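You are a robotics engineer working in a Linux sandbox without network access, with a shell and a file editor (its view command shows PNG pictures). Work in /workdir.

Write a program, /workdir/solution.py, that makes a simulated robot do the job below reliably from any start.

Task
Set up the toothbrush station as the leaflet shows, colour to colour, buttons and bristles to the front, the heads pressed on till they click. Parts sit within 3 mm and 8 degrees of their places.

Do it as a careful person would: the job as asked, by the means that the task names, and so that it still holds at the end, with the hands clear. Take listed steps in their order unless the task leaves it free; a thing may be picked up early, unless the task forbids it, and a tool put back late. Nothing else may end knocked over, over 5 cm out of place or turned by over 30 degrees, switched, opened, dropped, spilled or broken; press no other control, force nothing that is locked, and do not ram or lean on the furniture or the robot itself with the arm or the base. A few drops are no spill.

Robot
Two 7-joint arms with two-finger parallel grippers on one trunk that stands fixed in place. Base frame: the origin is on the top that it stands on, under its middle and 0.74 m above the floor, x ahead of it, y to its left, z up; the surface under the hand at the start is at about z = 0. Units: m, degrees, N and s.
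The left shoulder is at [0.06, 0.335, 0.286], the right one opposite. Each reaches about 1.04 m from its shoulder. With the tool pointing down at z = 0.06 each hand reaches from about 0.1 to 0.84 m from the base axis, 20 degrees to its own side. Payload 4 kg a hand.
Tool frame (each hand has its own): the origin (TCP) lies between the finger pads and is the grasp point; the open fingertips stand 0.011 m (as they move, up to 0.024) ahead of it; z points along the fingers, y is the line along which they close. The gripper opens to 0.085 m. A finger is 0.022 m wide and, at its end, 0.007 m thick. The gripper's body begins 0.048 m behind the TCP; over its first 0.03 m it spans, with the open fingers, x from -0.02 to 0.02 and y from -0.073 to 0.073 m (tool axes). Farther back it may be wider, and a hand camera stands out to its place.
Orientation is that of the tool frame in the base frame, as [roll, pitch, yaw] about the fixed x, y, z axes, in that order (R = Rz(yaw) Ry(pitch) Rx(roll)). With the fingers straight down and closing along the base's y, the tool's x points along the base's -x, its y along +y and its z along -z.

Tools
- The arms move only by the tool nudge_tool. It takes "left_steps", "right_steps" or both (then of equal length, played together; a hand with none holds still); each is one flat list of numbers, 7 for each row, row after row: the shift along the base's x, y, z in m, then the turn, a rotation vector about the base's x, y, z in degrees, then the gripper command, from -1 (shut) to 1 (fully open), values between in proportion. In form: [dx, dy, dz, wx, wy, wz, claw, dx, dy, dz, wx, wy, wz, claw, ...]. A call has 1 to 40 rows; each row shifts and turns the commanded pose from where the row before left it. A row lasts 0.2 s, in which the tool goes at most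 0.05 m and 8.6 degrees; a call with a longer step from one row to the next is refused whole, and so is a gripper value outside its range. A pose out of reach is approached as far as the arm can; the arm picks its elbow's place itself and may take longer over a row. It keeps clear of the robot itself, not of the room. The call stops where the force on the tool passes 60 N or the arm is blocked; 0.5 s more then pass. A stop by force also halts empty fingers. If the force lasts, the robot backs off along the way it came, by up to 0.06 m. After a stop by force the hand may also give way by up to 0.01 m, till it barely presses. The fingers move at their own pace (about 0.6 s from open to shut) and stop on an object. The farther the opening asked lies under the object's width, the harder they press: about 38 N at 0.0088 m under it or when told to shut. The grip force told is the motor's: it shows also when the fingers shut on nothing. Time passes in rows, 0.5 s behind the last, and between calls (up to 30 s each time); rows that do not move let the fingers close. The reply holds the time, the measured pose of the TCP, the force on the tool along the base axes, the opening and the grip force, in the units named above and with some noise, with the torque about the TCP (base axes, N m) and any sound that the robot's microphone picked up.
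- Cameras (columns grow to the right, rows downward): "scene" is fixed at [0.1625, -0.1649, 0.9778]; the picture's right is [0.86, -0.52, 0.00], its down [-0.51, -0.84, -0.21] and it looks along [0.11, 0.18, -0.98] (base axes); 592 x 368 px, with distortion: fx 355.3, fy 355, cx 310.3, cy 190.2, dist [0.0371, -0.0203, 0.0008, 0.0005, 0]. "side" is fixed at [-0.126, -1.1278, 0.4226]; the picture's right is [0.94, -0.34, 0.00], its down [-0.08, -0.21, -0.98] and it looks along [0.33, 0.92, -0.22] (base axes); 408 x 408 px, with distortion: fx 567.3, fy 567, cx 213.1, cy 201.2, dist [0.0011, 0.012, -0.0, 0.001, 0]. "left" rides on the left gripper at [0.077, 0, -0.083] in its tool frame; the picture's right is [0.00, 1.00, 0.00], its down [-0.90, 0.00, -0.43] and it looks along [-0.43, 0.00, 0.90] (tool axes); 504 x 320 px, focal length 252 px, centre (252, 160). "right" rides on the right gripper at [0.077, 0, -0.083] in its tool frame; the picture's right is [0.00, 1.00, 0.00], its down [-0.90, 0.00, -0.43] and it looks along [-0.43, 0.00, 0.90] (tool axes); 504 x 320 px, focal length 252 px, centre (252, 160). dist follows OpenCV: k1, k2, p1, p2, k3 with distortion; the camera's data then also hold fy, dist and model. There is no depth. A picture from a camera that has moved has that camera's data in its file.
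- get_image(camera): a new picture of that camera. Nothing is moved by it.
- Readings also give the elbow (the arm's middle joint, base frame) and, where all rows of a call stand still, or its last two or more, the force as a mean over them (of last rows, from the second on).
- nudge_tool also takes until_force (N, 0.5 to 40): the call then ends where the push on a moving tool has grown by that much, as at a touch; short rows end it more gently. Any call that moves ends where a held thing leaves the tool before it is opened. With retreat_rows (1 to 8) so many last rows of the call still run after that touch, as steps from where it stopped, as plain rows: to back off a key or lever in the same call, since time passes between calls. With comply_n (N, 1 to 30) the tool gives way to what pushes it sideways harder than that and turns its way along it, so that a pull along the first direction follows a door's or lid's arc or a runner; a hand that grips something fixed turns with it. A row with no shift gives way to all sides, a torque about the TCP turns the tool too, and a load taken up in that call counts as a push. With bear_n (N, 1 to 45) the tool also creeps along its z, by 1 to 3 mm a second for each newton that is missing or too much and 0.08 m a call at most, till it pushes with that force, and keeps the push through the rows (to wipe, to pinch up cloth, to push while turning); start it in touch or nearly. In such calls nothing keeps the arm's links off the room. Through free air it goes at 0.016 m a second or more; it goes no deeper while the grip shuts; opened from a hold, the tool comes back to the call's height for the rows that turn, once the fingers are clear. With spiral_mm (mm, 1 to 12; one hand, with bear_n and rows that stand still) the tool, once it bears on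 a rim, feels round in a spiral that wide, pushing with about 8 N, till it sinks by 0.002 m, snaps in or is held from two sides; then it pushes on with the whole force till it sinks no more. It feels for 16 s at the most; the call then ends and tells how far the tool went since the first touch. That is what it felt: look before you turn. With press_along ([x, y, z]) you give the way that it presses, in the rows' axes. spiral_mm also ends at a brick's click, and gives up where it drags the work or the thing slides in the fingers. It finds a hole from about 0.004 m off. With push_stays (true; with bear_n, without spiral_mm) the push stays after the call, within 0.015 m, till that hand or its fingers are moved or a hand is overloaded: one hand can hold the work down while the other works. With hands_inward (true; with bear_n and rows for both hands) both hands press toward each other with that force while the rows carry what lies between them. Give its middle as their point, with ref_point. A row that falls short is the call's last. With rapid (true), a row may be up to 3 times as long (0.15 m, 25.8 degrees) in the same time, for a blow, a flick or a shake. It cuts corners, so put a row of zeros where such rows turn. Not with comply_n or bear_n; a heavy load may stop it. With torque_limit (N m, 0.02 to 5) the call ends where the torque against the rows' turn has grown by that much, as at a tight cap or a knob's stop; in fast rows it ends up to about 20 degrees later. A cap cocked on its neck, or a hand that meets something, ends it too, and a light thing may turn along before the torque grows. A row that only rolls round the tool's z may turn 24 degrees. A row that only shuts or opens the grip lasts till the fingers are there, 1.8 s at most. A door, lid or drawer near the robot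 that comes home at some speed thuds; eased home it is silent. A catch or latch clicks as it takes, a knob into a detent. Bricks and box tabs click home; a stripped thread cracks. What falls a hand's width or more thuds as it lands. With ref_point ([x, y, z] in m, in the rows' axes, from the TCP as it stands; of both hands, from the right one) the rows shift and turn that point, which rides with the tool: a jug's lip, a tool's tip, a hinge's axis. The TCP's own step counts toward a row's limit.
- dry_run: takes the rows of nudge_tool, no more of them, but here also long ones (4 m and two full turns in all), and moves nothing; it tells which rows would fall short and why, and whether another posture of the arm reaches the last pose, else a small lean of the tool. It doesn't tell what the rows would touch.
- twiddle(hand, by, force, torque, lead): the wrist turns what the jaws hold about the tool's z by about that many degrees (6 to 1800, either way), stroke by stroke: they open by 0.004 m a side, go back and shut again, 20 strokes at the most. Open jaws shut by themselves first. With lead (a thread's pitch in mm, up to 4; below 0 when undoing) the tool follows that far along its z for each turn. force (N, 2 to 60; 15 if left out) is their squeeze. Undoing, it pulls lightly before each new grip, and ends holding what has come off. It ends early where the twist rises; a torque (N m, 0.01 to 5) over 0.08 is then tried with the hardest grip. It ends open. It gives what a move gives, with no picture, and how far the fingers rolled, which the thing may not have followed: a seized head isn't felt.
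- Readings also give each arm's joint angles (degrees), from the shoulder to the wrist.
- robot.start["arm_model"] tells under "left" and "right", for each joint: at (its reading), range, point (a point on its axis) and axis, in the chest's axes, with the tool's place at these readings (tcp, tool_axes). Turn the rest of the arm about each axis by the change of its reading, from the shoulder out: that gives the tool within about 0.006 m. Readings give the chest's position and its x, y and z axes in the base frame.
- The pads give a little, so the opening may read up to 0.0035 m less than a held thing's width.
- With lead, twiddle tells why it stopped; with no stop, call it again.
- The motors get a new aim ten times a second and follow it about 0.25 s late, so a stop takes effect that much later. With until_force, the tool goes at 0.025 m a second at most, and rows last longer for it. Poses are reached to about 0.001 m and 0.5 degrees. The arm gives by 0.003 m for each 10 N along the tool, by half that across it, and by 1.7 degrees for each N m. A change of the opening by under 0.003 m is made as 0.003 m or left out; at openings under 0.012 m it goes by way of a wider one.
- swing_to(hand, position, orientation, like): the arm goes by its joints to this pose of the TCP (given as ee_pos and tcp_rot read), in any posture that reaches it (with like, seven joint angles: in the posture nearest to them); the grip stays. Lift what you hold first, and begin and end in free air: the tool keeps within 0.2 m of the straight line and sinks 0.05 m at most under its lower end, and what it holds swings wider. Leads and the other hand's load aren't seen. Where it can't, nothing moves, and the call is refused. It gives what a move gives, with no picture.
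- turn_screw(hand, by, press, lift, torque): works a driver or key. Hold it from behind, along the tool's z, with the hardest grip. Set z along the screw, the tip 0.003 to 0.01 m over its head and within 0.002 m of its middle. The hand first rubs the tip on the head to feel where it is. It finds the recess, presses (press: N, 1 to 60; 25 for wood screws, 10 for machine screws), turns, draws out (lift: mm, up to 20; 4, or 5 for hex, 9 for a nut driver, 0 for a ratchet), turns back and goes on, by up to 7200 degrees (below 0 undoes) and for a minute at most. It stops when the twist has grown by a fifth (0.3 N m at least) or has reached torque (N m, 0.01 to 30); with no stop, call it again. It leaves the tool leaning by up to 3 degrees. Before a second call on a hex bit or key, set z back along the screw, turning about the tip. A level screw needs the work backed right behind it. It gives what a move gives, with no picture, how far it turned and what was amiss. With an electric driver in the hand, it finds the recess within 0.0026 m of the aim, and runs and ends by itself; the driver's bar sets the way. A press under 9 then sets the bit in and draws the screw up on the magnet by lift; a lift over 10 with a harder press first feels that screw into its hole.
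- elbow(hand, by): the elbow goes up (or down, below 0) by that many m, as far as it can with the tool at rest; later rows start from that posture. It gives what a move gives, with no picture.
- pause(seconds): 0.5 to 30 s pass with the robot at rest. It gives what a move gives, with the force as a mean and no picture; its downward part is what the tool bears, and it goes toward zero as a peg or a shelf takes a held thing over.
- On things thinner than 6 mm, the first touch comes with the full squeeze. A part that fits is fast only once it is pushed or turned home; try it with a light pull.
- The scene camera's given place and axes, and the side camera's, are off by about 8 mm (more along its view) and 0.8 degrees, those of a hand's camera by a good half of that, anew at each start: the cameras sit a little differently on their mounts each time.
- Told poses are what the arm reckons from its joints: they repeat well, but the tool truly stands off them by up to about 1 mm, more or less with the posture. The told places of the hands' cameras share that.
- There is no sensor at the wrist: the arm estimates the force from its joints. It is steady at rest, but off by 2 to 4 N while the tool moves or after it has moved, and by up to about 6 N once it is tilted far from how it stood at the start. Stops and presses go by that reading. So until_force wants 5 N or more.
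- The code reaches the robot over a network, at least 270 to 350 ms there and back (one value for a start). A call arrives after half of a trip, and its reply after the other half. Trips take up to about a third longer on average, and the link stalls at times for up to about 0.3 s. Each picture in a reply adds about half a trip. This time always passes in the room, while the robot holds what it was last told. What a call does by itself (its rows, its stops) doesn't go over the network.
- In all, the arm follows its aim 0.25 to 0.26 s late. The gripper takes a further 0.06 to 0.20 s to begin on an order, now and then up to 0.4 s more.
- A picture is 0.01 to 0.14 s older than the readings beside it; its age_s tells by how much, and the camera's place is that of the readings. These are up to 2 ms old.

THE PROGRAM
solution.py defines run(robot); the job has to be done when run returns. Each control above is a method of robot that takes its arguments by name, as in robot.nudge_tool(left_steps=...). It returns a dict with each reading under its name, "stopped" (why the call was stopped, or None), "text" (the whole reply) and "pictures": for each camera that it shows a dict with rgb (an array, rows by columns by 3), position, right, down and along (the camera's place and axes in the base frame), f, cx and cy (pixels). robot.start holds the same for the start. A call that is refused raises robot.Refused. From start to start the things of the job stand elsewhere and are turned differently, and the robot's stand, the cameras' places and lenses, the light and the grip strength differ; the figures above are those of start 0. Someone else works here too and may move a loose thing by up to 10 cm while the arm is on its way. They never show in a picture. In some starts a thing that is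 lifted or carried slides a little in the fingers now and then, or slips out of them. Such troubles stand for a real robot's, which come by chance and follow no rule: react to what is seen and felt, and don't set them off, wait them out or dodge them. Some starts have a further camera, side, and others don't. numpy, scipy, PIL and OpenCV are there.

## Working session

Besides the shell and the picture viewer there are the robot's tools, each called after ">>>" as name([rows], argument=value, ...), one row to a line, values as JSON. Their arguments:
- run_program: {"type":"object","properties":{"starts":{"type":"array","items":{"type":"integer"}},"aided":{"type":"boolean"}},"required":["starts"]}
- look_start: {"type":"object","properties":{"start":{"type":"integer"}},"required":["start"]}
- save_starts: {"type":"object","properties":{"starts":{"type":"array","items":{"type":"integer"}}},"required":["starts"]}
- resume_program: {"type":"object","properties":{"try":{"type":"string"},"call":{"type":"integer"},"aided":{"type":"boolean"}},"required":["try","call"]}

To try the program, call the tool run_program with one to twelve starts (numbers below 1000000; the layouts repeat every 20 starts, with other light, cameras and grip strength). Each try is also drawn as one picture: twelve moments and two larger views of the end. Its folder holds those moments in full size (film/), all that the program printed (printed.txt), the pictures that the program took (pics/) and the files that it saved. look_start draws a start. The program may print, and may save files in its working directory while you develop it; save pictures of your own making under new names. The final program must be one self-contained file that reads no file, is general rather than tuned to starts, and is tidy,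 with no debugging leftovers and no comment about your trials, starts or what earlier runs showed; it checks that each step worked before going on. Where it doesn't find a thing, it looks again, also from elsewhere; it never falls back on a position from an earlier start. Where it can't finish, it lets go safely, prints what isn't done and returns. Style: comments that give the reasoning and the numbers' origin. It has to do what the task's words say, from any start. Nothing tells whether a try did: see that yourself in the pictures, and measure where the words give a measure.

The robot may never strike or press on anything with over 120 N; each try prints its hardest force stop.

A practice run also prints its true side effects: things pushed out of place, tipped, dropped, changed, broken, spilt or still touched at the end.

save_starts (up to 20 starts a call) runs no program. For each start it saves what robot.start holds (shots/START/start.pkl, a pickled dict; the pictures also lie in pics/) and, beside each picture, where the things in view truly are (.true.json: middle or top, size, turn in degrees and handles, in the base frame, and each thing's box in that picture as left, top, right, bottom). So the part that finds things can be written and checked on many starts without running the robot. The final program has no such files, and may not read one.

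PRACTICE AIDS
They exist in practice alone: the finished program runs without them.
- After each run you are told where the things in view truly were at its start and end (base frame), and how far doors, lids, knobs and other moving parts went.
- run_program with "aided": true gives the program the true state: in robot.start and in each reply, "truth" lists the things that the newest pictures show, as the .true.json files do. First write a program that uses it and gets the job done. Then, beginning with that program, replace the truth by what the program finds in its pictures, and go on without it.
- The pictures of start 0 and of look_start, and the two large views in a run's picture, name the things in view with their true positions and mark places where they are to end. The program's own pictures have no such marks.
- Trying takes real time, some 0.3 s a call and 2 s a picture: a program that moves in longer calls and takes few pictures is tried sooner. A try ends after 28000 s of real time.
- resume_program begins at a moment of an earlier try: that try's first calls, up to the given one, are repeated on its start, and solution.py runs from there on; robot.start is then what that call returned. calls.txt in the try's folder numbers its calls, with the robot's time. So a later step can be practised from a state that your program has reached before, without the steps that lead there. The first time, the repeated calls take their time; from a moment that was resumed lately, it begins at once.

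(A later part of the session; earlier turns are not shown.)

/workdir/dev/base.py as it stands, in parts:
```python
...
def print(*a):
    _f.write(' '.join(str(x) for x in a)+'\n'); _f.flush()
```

View /workdir/dev/m0.png

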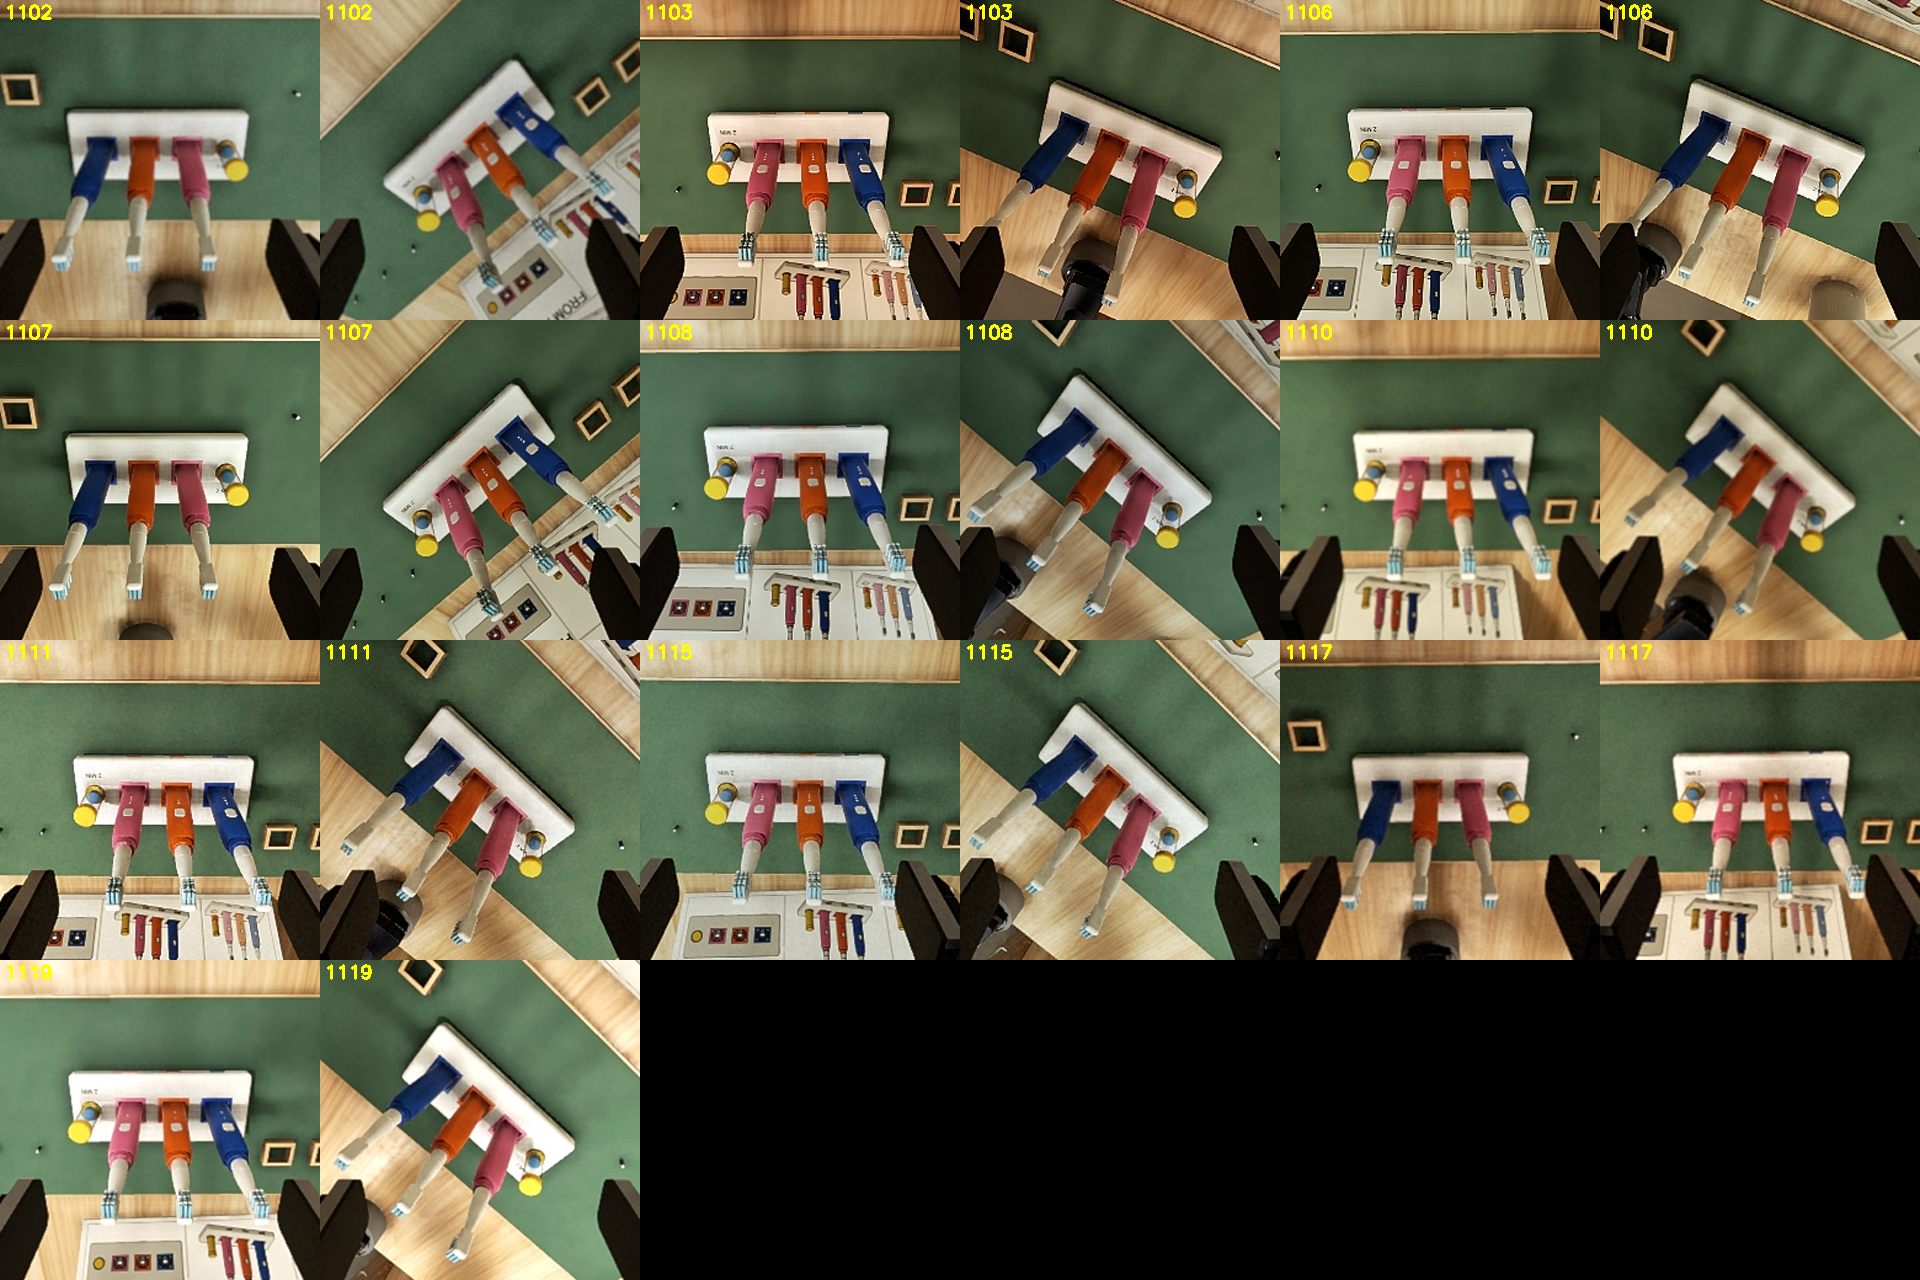

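View /workdir/dev/m.png

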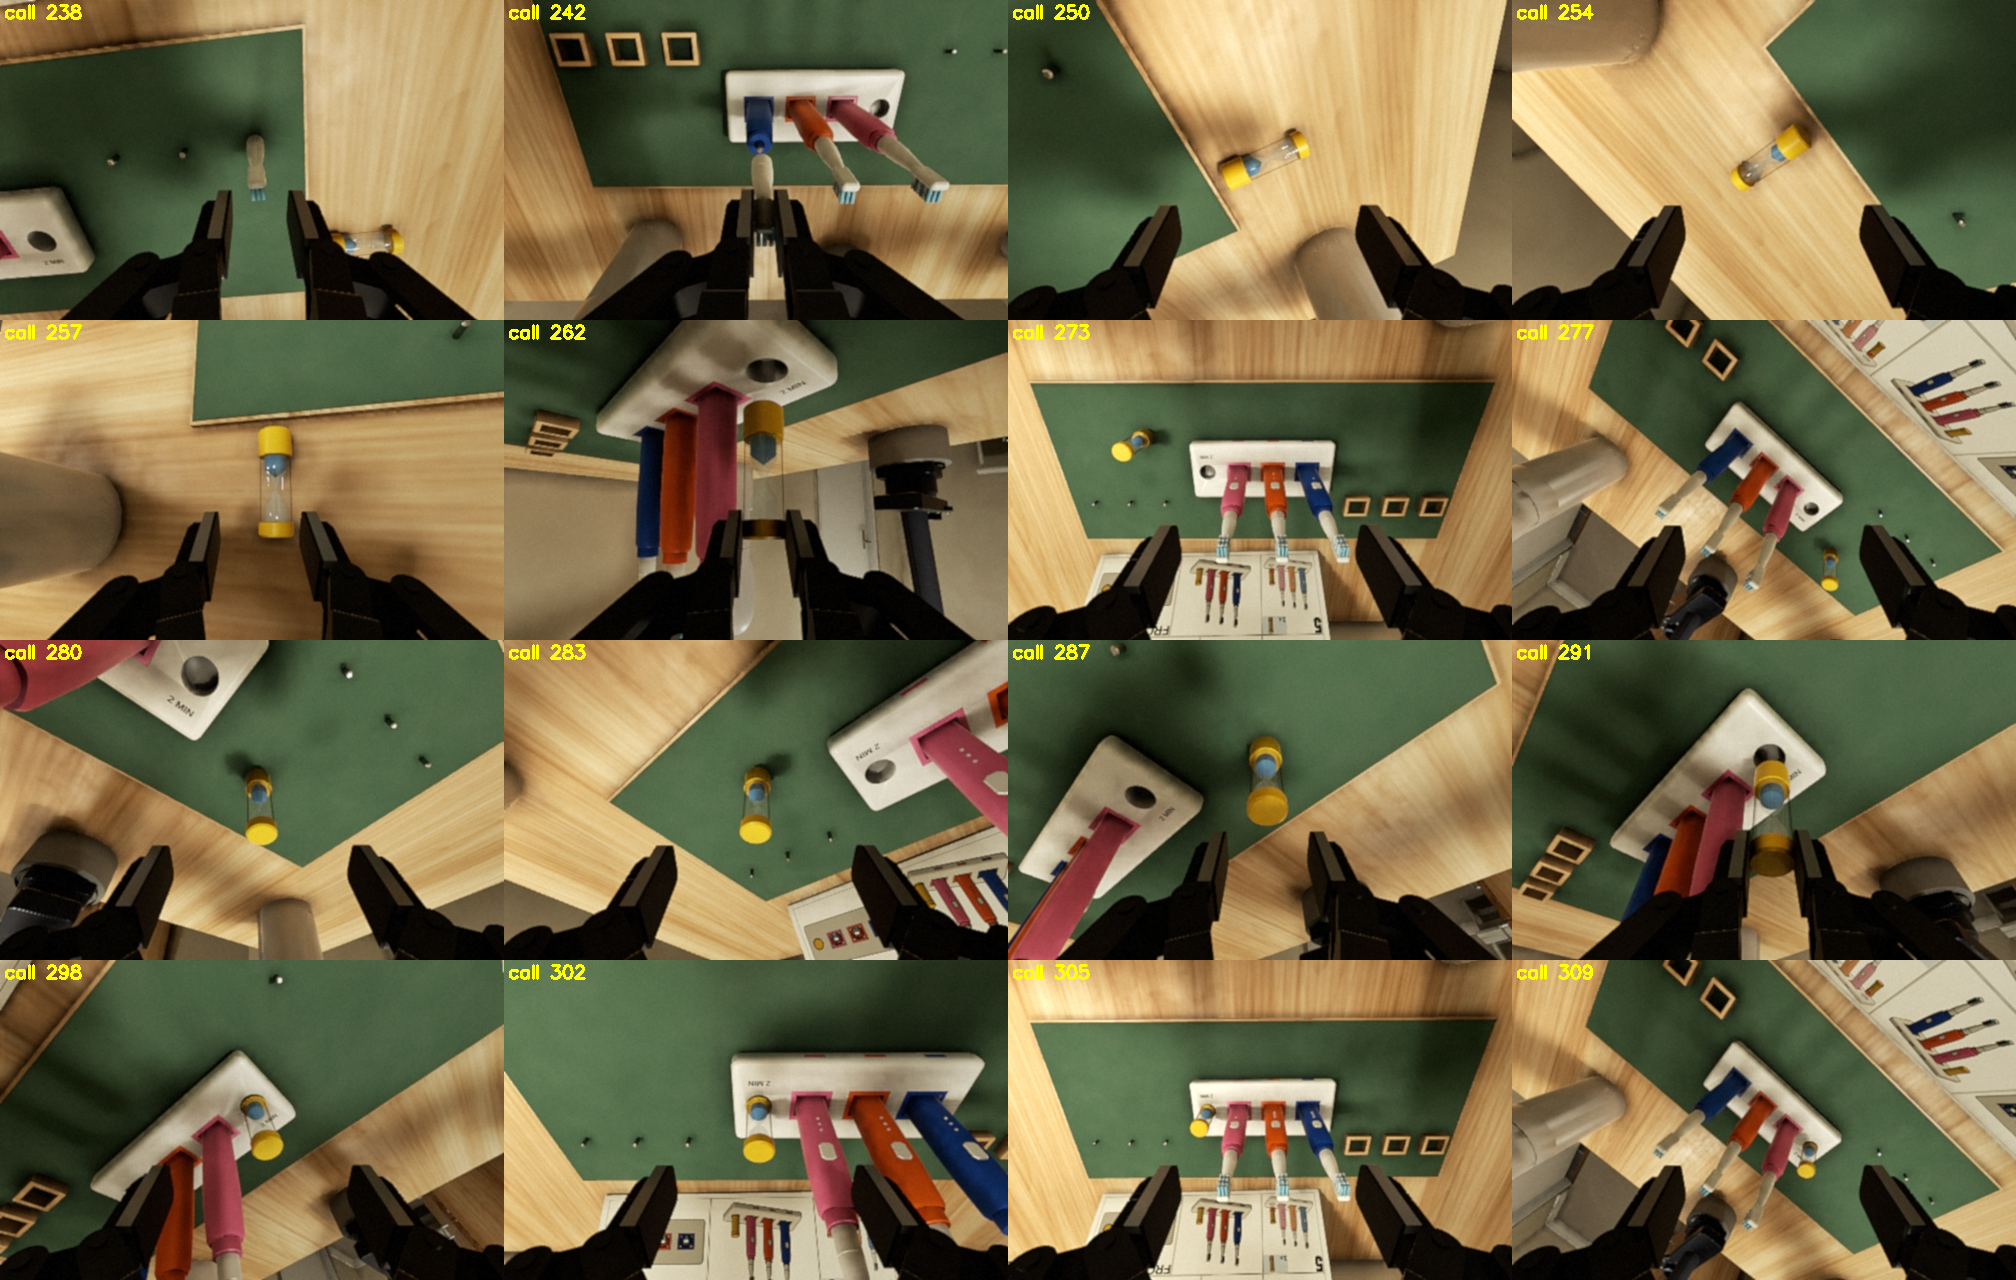

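>>> run_program(starts=[1120,1121,1124,1125,1129,1132,1133,1134,1136,1138])

```text
start 1120: the program ran to its end; ended at 655 s after 260 calls; force stops 0; side effects: none; picture: runs/047_start1120/film.png
truly, at the start (base frame, m): blue brush handle middle [0.37, 0.09, 0.084], turned -90.0 degrees; blue brush ring middle [0.153, 0.085, 0.005], turned -23.0 degrees; orange brush handle middle [0.37, 0.22, 0.084], turned -90.0 degrees; orange brush ring middle [0.194, -0.071, 0.014], turned -56.0 degrees; pink brush handle middle [0.37, 0.155, 0.084], turned -90.0 degrees; pink brush ring middle [0.201, -0.131, 0.014], turned 56.0 degrees; sand timer middle [0.247, -0.215, 0.047], turned 74.0 degrees; sonic brush head middle [0.362, -0.235, 0.044], turned -90.0 degrees; sonic brush head middle [0.362, -0.295, 0.044], turned -90.0 degrees; sonic brush head middle [0.362, -0.355, 0.044], turned -90.0 degrees; toothbrush leaflet middle [0.58, 0.029, 0.133], turned -87.0 degrees; toothbrush station middle [0.3, -0.07, 0.021], turned -90.0 degrees; green work board middle [0.31, -0.07, 0.012], turned -90.0 degrees
truly, at the end (base frame, m): blue brush handle middle [0.3, -0.002, 0.092], turned -89.0 degrees; blue brush ring middle [0.3, -0.002, 0.147], turned -21.0 degrees; orange brush handle middle [0.3, -0.054, 0.092], turned -90.0 degrees; orange brush ring middle [0.301, -0.053, 0.147], turned -54.0 degrees; pink brush handle middle [0.3, -0.106, 0.092], turned -88.0 degrees; pink brush ring middle [0.3, -0.106, 0.147], turned 56.0 degrees; sand timer middle [0.301, -0.154, 0.055], turned 56.0 degrees; sonic brush head middle [0.297, -0.106, 0.187], turned -91.0 degrees; sonic brush head middle [0.298, -0.054, 0.187], turned -90.0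 degrees; sonic brush head middle [0.298, -0.002, 0.187], turned -90.0 degrees
The station is set up.

start 1121: the program ran to its end; ended at 670 s after 263 calls; force stops 0; side effects: none; picture: runs/047_start1121/film.png
truly, at the start (base frame, m): blue brush handle middle [0.42, 0.19, 0.084], turned -90.0 degrees; blue brush ring middle [0.201, 0.287, 0.005], turned -110.0 degrees; orange brush handle middle [0.42, 0.32, 0.084], turned -90.0 degrees; orange brush ring middle [0.242, 0.192, 0.014], turned 153.0 degrees; pink brush handle middle [0.42, 0.255, 0.084], turned -90.0 degrees; pink brush ring middle [0.199, 0.186, 0.005], turned 22.0 degrees; sand timer middle [0.243, -0.257, 0.047], turned -36.0 degrees; sonic brush head middle [0.412, -0.135, 0.044], turned -90.0 degrees; sonic brush head middle [0.412, -0.195, 0.044], turned -90.0 degrees; sonic brush head middle [0.412, -0.255, 0.044], turned -90.0 degrees; toothbrush station middle [0.35, 0.03, 0.021], turned -90.0 degrees; green work board middle [0.36, 0.03, 0.012], turned -90.0 degrees; toothbrush leaflet middle [0.631, 0.096, 0.133], turned -86.0 degrees
truly, at the end (base frame, m): blue brush handle middle [0.351, 0.098, 0.092], turned -90.0 degrees; blue brush ring middle [0.351, 0.098, 0.147], turned -111.0 degrees; orange brush handle middle [0.35, 0.046, 0.092], turned -90.0 degrees; orange brush ring middle [0.351, 0.046, 0.147], turned 155.0 degrees; pink brush handle middle [0.35, -0.006, 0.092], turned -89.0 degrees; pink brush ring middle [0.35, -0.006, 0.147], turned 21.0 degrees; sand timer middle [0.35, -0.054, 0.055], turned -66.0 degrees; sonic brush head middle [0.347, -0.006, 0.187], turned -90.0 degrees; sonic brush head middle [0.348, 0.046,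 0.187], turned -90.0 degrees; sonic brush head middle [0.348, 0.098, 0.187], turned -91.0 degrees; toothbrush leaflet middle [0.631, 0.096, 0.133], turned -86.0 degrees
The station is set up.

start 1124: the program ran to its end; ended at 710 s after 283 calls; force stops 0; side effects: none; picture: runs/047_start1124/film.png
truly, at the start (base frame, m): blue brush handle middle [0.37, 0.19, 0.084], turned -90.0 degrees; blue brush ring middle [0.216, 0.118, 0.014], turned -51.0 degrees; orange brush handle middle [0.37, 0.32, 0.084], turned -90.0 degrees; orange brush ring middle [0.234, 0.169, 0.014], turned -56.0 degrees; pink brush handle middle [0.37, 0.255, 0.084], turned -90.0 degrees; pink brush ring middle [0.165, 0.42, 0.005], turned -39.0 degrees; sand timer middle [0.202, -0.042, 0.047], turned 152.0 degrees; sonic brush head middle [0.362, -0.135, 0.044], turned -90.0 degrees; sonic brush head middle [0.362, -0.195, 0.044], turned -90.0 degrees; sonic brush head middle [0.362, -0.255, 0.044], turned -90.0 degrees; toothbrush leaflet middle [0.566, 0.02, 0.133], turned -89.0 degrees; toothbrush station middle [0.3, 0.03, 0.021], turned -90.0 degrees; green work board middle [0.31, 0.03, 0.012], turned -90.0 degrees
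truly, at the end (base frame, m): blue brush handle middle [0.3, 0.098, 0.092], turned -90.0 degrees; blue brush ring middle [0.3, 0.099, 0.147], turned -51.0 degrees; orange brush handle middle [0.3, 0.046, 0.092], turned -90.0 degrees; orange brush ring middle [0.301, 0.047, 0.147], turned -57.0 degrees; pink brush handle middle [0.3, -0.006, 0.092], turned -90.0 degrees; pink brush ring middle [0.3, -0.006, 0.147], turned -38.0 degrees; sand timer middle [0.301, -0.054, 0.055], turned 152.0 degrees; sonic brush head middle [0.297, -0.006, 0.187], turned -90.0 degrees; sonic brush head middle [0.298, 0.046, 0.187], turned -89.0 degrees; sonic brush head middle [0.298, 0.098, 0.187], turned -90.0 degrees
pink handle: it slipped out of the fingers
The station is set up.

start 1125: the program ran to its end; ended at 713 s after 282 calls; force stops 0; side effects: none; picture: runs/047_start1125/film.png
truly, at the start (base frame, m): blue brush handle middle [0.37, 0.04, 0.084], turned -90.0 degrees; blue brush ring middle [0.199, 0.121, 0.014], turned -125.0 degrees; orange brush handle middle [0.37, 0.17, 0.084], turned -90.0 degrees; orange brush ring middle [0.208, -0.253, 0.014], turned 11.0 degrees; pink brush handle middle [0.37, 0.105, 0.084], turned -90.0 degrees; pink brush ring middle [0.154, 0.03, 0.005], turned 23.0 degrees; sand timer middle [0.212, -0.367, 0.047], turned -164.0 degrees; sonic brush head middle [0.362, -0.285, 0.044], turned -90.0 degrees; sonic brush head middle [0.362, -0.345, 0.044], turned -90.0 degrees; sonic brush head middle [0.362, -0.405, 0.044], turned -90.0 degrees; toothbrush leaflet middle [0.571, -0.084, 0.133], turned -91.0 degrees; toothbrush station middle [0.3, -0.12, 0.021], turned -90.0 degrees; green work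 board middle [0.31, -0.12, 0.012], turned -90.0 degrees
truly, at the end (base frame, m): blue brush handle middle [0.3, -0.052, 0.092], turned -90.0 degrees; blue brush ring middle [0.301, -0.051, 0.147], turned -125.0 degrees; orange brush handle middle [0.3, -0.104, 0.092], turned -88.0 degrees; orange brush ring middle [0.3, -0.104, 0.147], turned 12.0 degrees; pink brush handle middle [0.3, -0.156, 0.092], turned -90.0 degrees; pink brush ring middle [0.3, -0.155, 0.147], turned 22.0 degrees; sand timer middle [0.299, -0.205, 0.055], turned 167.0 degrees; sonic brush head middle [0.297, -0.156, 0.187], turned -89.0 degrees; sonic brush head middle [0.297, -0.104, 0.187], turned -90.0 degrees; sonic brush head middle [0.297, -0.052, 0.187], turned -90.0 degrees; toothbrush leaflet middle [0.571, -0.084, 0.133], turned -91.0 degrees; toothbrush station middle [0.3, -0.12, 0.021], turned -90.0 degrees; green work board middle [0.31, -0.12, 0.012], turned -90.0 degrees
pink handle: it slipped out of the fingers
The station is set up.

start 1129: the program ran to its end; ended at 740 s after 281 calls; force stops 0; side effects: none; picture: runs/047_start1129/film.png
truly, at the start (base frame, m): blue brush handle middle [0.42, 0.09, 0.084], turned -90.0 degrees; blue brush ring middle [0.231, 0.098, 0.014], turned -64.0 degrees; orange brush handle middle [0.42, 0.22, 0.084], turned -90.0 degrees; orange brush ring middle [0.228, -0.067, 0.014], turned -21.0 degrees; pink brush handle middle [0.42, 0.155, 0.084], turned -90.0 degrees; pink brush ring middle [0.198, 0.201, 0.005], turned -159.0 degrees; sand timer middle [0.273, -0.011, 0.047], turned 67.0 degrees; sonic brush head middle [0.412, -0.235, 0.044], turned -90.0 degrees; sonic brush head middle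 [0.412, -0.295, 0.044], turned -90.0 degrees; sonic brush head middle [0.412, -0.355, 0.044], turned -90.0 degrees; toothbrush leaflet middle [0.627, -0.151, 0.133], turned -94.0 degrees; toothbrush station middle [0.35, -0.07, 0.021], turned -90.0 degrees; green work board middle [0.36, -0.07, 0.012], turned -90.0 degrees
truly, at the end (base frame, m): blue brush handle middle [0.35, -0.002, 0.092], turned -90.0 degrees; blue brush ring middle [0.351, -0.002, 0.147], turned -97.0 degrees; orange brush handle middle [0.35, -0.054, 0.092], turned -90.0 degrees; orange brush ring middle [0.35, -0.054, 0.147], turned -21.0 degrees; pink brush handle middle [0.35, -0.106, 0.092], turned -90.0 degrees; pink brush ring middle [0.35, -0.105, 0.147], turned -161.0 degrees; sand timer middle [0.351, -0.153, 0.055], turned 68.0 degrees; sonic brush head middle [0.347, -0.106, 0.187], turned -89.0 degrees; sonic brush head middle [0.348, -0.054, 0.187], turned -90.0 degrees; sonic brush head middle [0.348, -0.002, 0.187], turned -90.0 degrees; toothbrush leaflet middle [0.627, -0.151, 0.133], turned -94.0 degrees
orange handle: it slipped out of the fingers
The station is set up.

start 1132: the program ran to its end; ended at 668 s after 266 calls; force stops 0; side effects: none; picture: runs/047_start1132/film.png
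truly, at the start (base frame, m): blue brush handle middle [0.42, 0.14, 0.084], turned -90.0 degrees; blue brush ring middle [0.235, 0.161, 0.014], turned -130.0 degrees; orange brush handle middle [0.42, 0.27, 0.084], turned -90.0 degrees; orange brush ring middle [0.284, 0.159, 0.014], turned -61.0 degrees; pink brush handle middle [0.42, 0.205, 0.084], turned -90.0 degrees; pink brush ring middle [0.235, 0.021, 0.014], turned -19.0 degrees; sand timer middle [0.241, -0.139, 0.047], turned -7.0 degrees; sonic brush head middle [0.412, -0.185, 0.044], turned -90.0 degrees; sonic brush head middle [0.412, -0.245, 0.044], turned -90.0 degrees; sonic brush head middle [0.412, -0.305, 0.044], turned -90.0 degrees; toothbrush leaflet middle [0.631, -0.116, 0.133], turned -89.0 degrees; toothbrush station middle [0.35, -0.02, 0.021], turned -90.0 degrees; green work board middle [0.36, -0.02, 0.012], turned -90.0 degrees
truly, at the end (base frame, m): blue brush handle middle [0.351, 0.048, 0.092], turned -90.0 degrees; blue brush ring middle [0.35, 0.049, 0.147], turned -128.0 degrees; orange brush handle middle [0.35, -0.004, 0.092], turned -90.0 degrees; orange brush ring middle [0.35, -0.004, 0.147], turned -38.0 degrees; pink brush handle middle [0.35, -0.056, 0.092], turned -90.0 degrees; pink brush ring middle [0.35, -0.055, 0.147], turned -22.0 degrees; sand timer middle [0.35, -0.105, 0.055], turned -21.0 degrees; sonic brush head middle [0.348, -0.056, 0.187], turned -89.0 degrees; sonic brush head middle [0.348, -0.004, 0.187], turned -91.0 degrees; sonic brush head middle [0.348, 0.048, 0.187], turned -90.0 degrees; toothbrush leaflet middle [0.631, -0.116, 0.133], turned -89.0 degrees
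The station is set up.

start 1133: the program ran to its end; ended at 1365 s after 493 calls; force stops 0; side effects: none; picture: runs/047_start1133/film.png
truly, at the start (base frame, m): blue brush handle middle [0.42, 0.09, 0.084], turned -90.0 degrees; blue brush ring middle [0.263, 0.071, 0.014], turned -68.0 degrees; orange brush handle middle [0.42, 0.22, 0.084], turned -90.0 degrees; orange brush ring middle [0.23, 0.013, 0.014], turned 49.0 degrees; pink brush handle middle [0.42, 0.155, 0.084], turned -90.0 degrees; pink brush ring middle [0.296, 0.226, 0.014], turned -125.0 degrees; sand timer middle [0.257, -0.105, 0.047], turned 148.0 degrees; sonic brush head middle [0.412, -0.235, 0.044], turned -90.0 degrees; sonic brush head middle [0.412, -0.295, 0.044], turned -90.0 degrees; sonic brush head middle [0.412, -0.355, 0.044], turned -90.0 degrees; toothbrush leaflet middle [0.645, -0.096, 0.133], turned -91.0 degrees; toothbrush station middle [0.35, -0.07, 0.021], turned -90.0 degrees; green work board middle [0.36, -0.07, 0.012], turned -90.0 degrees
truly, at the end (base frame, m): blue brush handle middle [0.35, -0.001, 0.092], turned -91.0 degrees; blue brush ring middle [0.35, -0.002, 0.148], turned -68.0 degrees; orange brush handle middle [0.349, -0.053, 0.092], turned -91.0 degrees; orange brush ring middle [0.349, -0.054, 0.148], turned 48.0 degrees; pink brush handle middle [0.347, -0.105, 0.092], turned -91.0 degrees; pink brush ring middle [0.348, -0.106, 0.148], turned -127.0 degrees; sand timer middle [0.528, -0.104, 0.012], turned 15.0 degrees; sonic brush head middle [0.345, -0.105, 0.187], turned -91.0 degrees; sonic brush head middle [0.346, -0.053, 0.187], turned -91.0 degrees; sonic brush head middle [0.347, -0.001,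 0.187], turned -90.0 degrees; toothbrush leaflet middle [0.645, -0.096, 0.133], turned -91.0 degrees
sand timer: it did not get there
sand timer: it slipped out of the fingers
sand timer: it did not get there
sand timer: it slipped out of the fingers
sand timer: the fingers met something on the way down
Not done: sand timer

start 1134: the program ran to its end; ended at 737 s after 294 calls; force stops 0; side effects: none; picture: runs/047_start1134/film.png
truly, at the start (base frame, m): blue brush handle middle [0.42, 0.14, 0.084], turned -90.0 degrees; blue brush ring middle [0.246, 0.049, 0.014], turned 162.0 degrees; orange brush handle middle [0.42, 0.27, 0.084], turned -90.0 degrees; orange brush ring middle [0.201, -0.072, 0.005], turned -165.0 degrees; pink brush handle middle [0.42, 0.205, 0.084], turned -90.0 degrees; pink brush ring middle [0.272, 0.298, 0.014], turned -31.0 degrees; sand timer middle [0.199, -0.274, 0.038], turned 152.0 degrees; sonic brush head middle [0.412, -0.185, 0.044], turned -90.0 degrees; sonic brush head middle [0.412, -0.245, 0.044], turned -90.0 degrees; sonic brush head middle [0.412, -0.305, 0.044], turned -90.0 degrees; toothbrush station middle [0.35, -0.02, 0.021], turned -90.0 degrees; green work board middle [0.36, -0.02, 0.012], turned -90.0 degrees; toothbrush leaflet middle [0.646, -0.012, 0.133], turned -91.0 degrees
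truly, at the end (base frame, m): blue brush handle middle [0.35, 0.049, 0.092], turned -90.0 degrees; blue brush ring middle [0.351, 0.048, 0.147], turned 162.0 degrees; orange brush handle middle [0.35, -0.004, 0.092], turned -90.0 degrees; orange brush ring middle [0.35, -0.003, 0.147], turned -165.0 degrees; pink brush handle middle [0.35, -0.056, 0.092], turned -89.0 degrees; pink brush ring middle [0.351, -0.055, 0.148], turned -34.0 degrees; sand timer middle [0.35, -0.104, 0.055], turned 92.0 degrees; sonic brush head middle [0.347, -0.056, 0.187], turned -89.0 degrees; sonic brush head middle [0.347, -0.004, 0.187], turned -90.0 degrees; sonic brush head middle [0.348, 0.048, 0.187], turned -90.0 degrees
head for the orange handle: it slipped out of the fingers
The station is set up.

start 1136: the program ran to its end; ended at 654 s after 257 calls; force stops 0; side effects: none; picture: runs/047_start1136/film.png
truly, at the start (base frame, m): blue brush handle middle [0.42, 0.24, 0.084], turned -90.0 degrees; blue brush ring middle [0.277, 0.305, 0.014], turned -19.0 degrees; orange brush handle middle [0.42, 0.37, 0.084], turned -90.0 degrees; orange brush ring middle [0.252, 0.39, 0.014], turned -74.0 degrees; pink brush handle middle [0.42, 0.305, 0.084], turned -90.0 degrees; pink brush ring middle [0.235, 0.225, 0.014], turned 76.0 degrees; sand timer middle [0.223, -0.083, 0.047], turned 45.0 degrees; sonic brush head middle [0.412, -0.085, 0.044], turned -90.0 degrees; sonic brush head middle [0.412, -0.145, 0.044], turned -90.0 degrees; sonic brush head middle [0.412, -0.205, 0.044], turned -90.0 degrees; toothbrush station middle [0.35, 0.08, 0.021], turned -90.0 degrees; green work board middle [0.36, 0.08, 0.012], turned -90.0 degrees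; toothbrush leaflet middle [0.616, 0.055, 0.133], turned -90.0 degrees
truly, at the end (base frame, m): blue brush handle middle [0.35, 0.148, 0.092], turned -90.0 degrees; blue brush ring middle [0.35, 0.148, 0.147], turned -18.0 degrees; orange brush handle middle [0.35, 0.096, 0.092], turned -89.0 degrees; orange brush ring middle [0.351, 0.096, 0.147], turned -73.0 degrees; pink brush handle middle [0.35, 0.044, 0.092], turned -90.0 degrees; pink brush ring middle [0.35, 0.044, 0.147], turned 78.0 degrees; sand timer middle [0.349, -0.005, 0.055], turned 105.0 degrees; sonic brush head middle [0.348, 0.044, 0.187], turned -90.0 degrees; sonic brush head middle [0.347, 0.096, 0.187], turned -92.0 degrees; sonic brush head middle [0.348, 0.148, 0.187], turned -91.0 degrees; toothbrush leaflet middle [0.616, 0.055, 0.133], turned -90.0 degrees; toothbrush station middle [0.35, 0.08, 0.021], turned -90.0 degrees
The station is set up.

start 1138: the program ran to its end; ended at 794 s after 313 calls; force stops 0; side effects: none; picture: runs/047_start1138/film.png
truly, at the start (base frame, m): blue brush handle middle [0.42, 0.04, 0.084], turned -90.0 degrees; blue brush ring middle [0.198, -0.14, 0.005], turned 21.0 degrees; orange brush handle middle [0.42, 0.17, 0.084], turned -90.0 degrees; orange brush ring middle [0.247, 0.173, 0.014], turned 62.0 degrees; pink brush handle middle [0.42, 0.105, 0.084], turned -90.0 degrees; pink brush ring middle [0.272, -0.028, 0.014], turned -40.0 degrees; sand timer middle [0.271, -0.257, 0.047], turned 91.0 degrees; sonic brush head middle [0.412, -0.285, 0.044], turned -90.0 degrees; sonic brush head middle [0.412, -0.345, 0.044], turned -90.0 degrees; sonic brush head middle [0.412, -0.405, 0.044], turned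 -90.0 degrees; toothbrush station middle [0.35, -0.12, 0.021], turned -90.0 degrees; toothbrush leaflet middle [0.626, -0.109, 0.133], turned -88.0 degrees; green work board middle [0.36, -0.12, 0.012], turned -90.0 degrees
truly, at the end (base frame, m): blue brush handle middle [0.35, -0.052, 0.092], turned -90.0 degrees; blue brush ring middle [0.351, -0.052, 0.147], turned 22.0 degrees; orange brush handle middle [0.35, -0.104, 0.092], turned -89.0 degrees; orange brush ring middle [0.35, -0.104, 0.147], turned 64.0 degrees; pink brush handle middle [0.35, -0.156, 0.092], turned -90.0 degrees; pink brush ring middle [0.35, -0.156, 0.147], turned -41.0 degrees; sand timer middle [0.35, -0.203, 0.055], turned 76.0 degrees; sonic brush head middle [0.347, -0.156, 0.187], turned -89.0 degrees; sonic brush head middle [0.347, -0.104, 0.187], turned -89.0 degrees; sonic brush head middle [0.348, -0.052, 0.187], turned -90.0 degrees; toothbrush leaflet middle [0.626, -0.109, 0.133], turned -88.0 degrees; toothbrush station middle [0.35, -0.12, 0.021], turned -90.0 degrees; green work board middle [0.36, -0.12, 0.012], turned -90.0 degrees
head for the pink handle: it slipped out of the fingers
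The station is set up.
```

```bash
cd /workdir && cat > dev/pm.py <<'E'
import sys,glob,cv2,numpy as np
run,a,b=sys.argv[1],int(sys.argv[2]),int(sys.argv[3]); out=sys.argv[4] if len(sys.argv)>4 else 'dev/m.png'
calls=[l.split() for l in open(f'runs/{run}/calls.txt') if 'get_image' in l]
fs=sorted(f for f in glob.glob(f'runs/{run}/pics/*.png') if '000_' not in f)[-len(calls):]; ims=[]
for f,c in zip(fs,calls):
    if a<=int(c[0])<=b:
        im=cv2.imread(f); cv2.putText(im,f"call {c[0]} {f.split('/')[-1][:5]}",(4,18),0,.6,(0,255,255),2); ims.append(im)
while len(ims)%4: ims.append(ims[0]*0)
cv2.imwrite(out,np.vstack([np.hstack(ims[i:i+4]) for i in range(0,len(ims),4)])); print(len(ims))
E
awk '$1>=222' runs/047_start1133/calls.txt | sed 's/ s nudge_tool//; s/ s get_image/ PIC/' | tr '\n' ';'; python3 dev/pm.py 047_start1133 225 318 dev/m0.png;  python3 dev/pm.py 047_start1133 319 410 dev/m1.png; python3 dev/pm.py 047_start1133 411 500 dev/m2.png
```

```text
222 576.8;223 578.2;224 579.7;225 585.1;226 586.9;227 587.3 PIC;228 592.7;229 596.6;230 597.9;231 598.3 PIC;232 604.3;233 608.5;234 608.8 PIC;235 612.3;236 613.5;237 615.1;238 620.5;239 620.8 PIC;240 622.9;241 625.1;242 643.8;243 645.7;244 647.2;245 650.5;246 652.2;247 652.6 PIC;248 657.0;249 658.2;250 658.6 PIC;251 663.6;252 668.5;253 671.5;254 671.9 PIC;255 676.5;256 677.6;257 679.3;258 688.5;259 691.3;260 691.7 PIC;261 693.6;262 697.2;263 698.6;264 700.1;265 703.0;266 704.6;267 705.0 PIC;268 709.6;269 710.9;270 711.3 PIC;271 716.3;272 721.5;273 726.2;274 726.6 PIC;275 730.6;276 732.3;277 741.6;278 747.1;279 747.6 PIC;280 749.5;281 751.7;282 769.2;283 778.5;284 783.4;285 786.4;286 787.9;287 789.3;288 795.5;289 797.2;290 797.5 PIC;291 802.8;292 804.3;293 805.6;294 805.9 PIC;295 810.9;296 812.1;297 812.5 PIC;298 818.1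;299 819.4;300 819.8 PIC;301 826.8;302 830.8;303 831.1 PIC;304 834.7;305 836.4;306 840.6;307 841.0 PIC;308 843.1;309 845.1;310 852.0;311 853.6;312 855.1;313 858.0;314 859.6;315 860.0 PIC;316 864.5;317 865.9;318 866.3 PIC;319 871.5;320 876.3;321 878.9;322 879.3 PIC;323 883.1;324 884.2;325 885.7;326 894.9;327 897.8;328 898.1 PIC;329 900.3;330 904.0;331 905.5;332 907.0;333 909.8;334 911.5;335 911.9 PIC;336 916.3;337 917.5;338 917.9 PIC;339 922.7;340 927.8;341 928.2 PIC;342 932.0;343 933.7;344 941.8;345 944.2;346 944.6 PIC;347 946.5;348 948.5;349 959.3;350 960.8;351 962.3;352 967.9;353 969.6;354 971.5;355 971.8 PIC;356 977.7;357 979.0;358 979.4 PIC;359 985.0;360 989.9;361 992.6;362 993.0 PIC;363 996.9;364 998.4;365 1007.5;366 1010.7;367 1011.0 PIC;368 1013.1;369 1017.0;370 1025.0;371 1026.7;372 1029.0;373 1031.4;374 1033.1;375 1033.5 PIC;376 1038.7;377 1039.9;378 1040.3 PIC;379 1044.3;380 1045.5;381 1046.0 PIC;382 1050.8;383 1052.1;384 1052.5 PIC;385 1060.8;386 1065.8;387 1066.2 PIC;388 1069.7;389 1070.8;390 1072.5;391 1075.7;392 1076.1 PIC;393 1078.1;394 1080.0;395 1091.4;396 1092.9;397 1094.3;398 1097.4;399 1099.2;400 1099.6 PIC;401 1104.0;402 1105.3;403 1105.7 PIC;404 1110.7;405 1115.6;406 1117.8;407 1118.1 PIC;408 1122.2;409 1123.3;410 1124.8;411 1134.2;412 1136.1;413 1136.4 PIC;414 1138.4;415 1141.4;416 1142.8;417 1144.3;418 1147.0;419 1148.8;420 1149.2 PIC;421 1153.7;422 1154.9;423 1155.3 PIC;424 1159.7;425 1165.9;426 1166.2 PIC;427 1170.0;428 1171.7;429 1180.3;430 1182.3 s elbow;431 1183.9;432 1184.3 PIC;433 1186.3;434 1188.2;435 1205.8;436 1215.0;437 1218.0;438 1220.0;439 1221.5;440 1225.2;441 1227.0;442 1227.4 PIC;443 1232.5;444 1234.1;445 1235.4;446 1235.8 PIC;447 1240.8;448 1242.2;449 1242.5 PIC;450 1248.5;451 1250.1;452 1251.4;453 1251.8 PIC;454 1262.5;455 1268.1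;456 1271.4;457 1272.0 PIC;458 1275.6;459 1276.6;460 1278.3;461 1283.5;462 1285.0;463 1286.9;464 1289.0;465 1291.1;466 1291.5 PIC;467 1296.8;468 1298.1;469 1298.5 PIC;470 1303.3;471 1304.6;472 1305.0 PIC;473 1310.2;474 1312.1;475 1313.4;476 1313.8 PIC;477 1327.8;478 1329.3;479 1334.3;480 1334.7 PIC;481 1338.6;482 1340.8;483 1343.8;484 1345.5;485 1346.0 PIC;486 1350.3;487 1352.2;488 1353.5;489 1353.8 PIC;490 1358.1;491 1360.6;492 1363.0;493 1365.0;20
20
20
```

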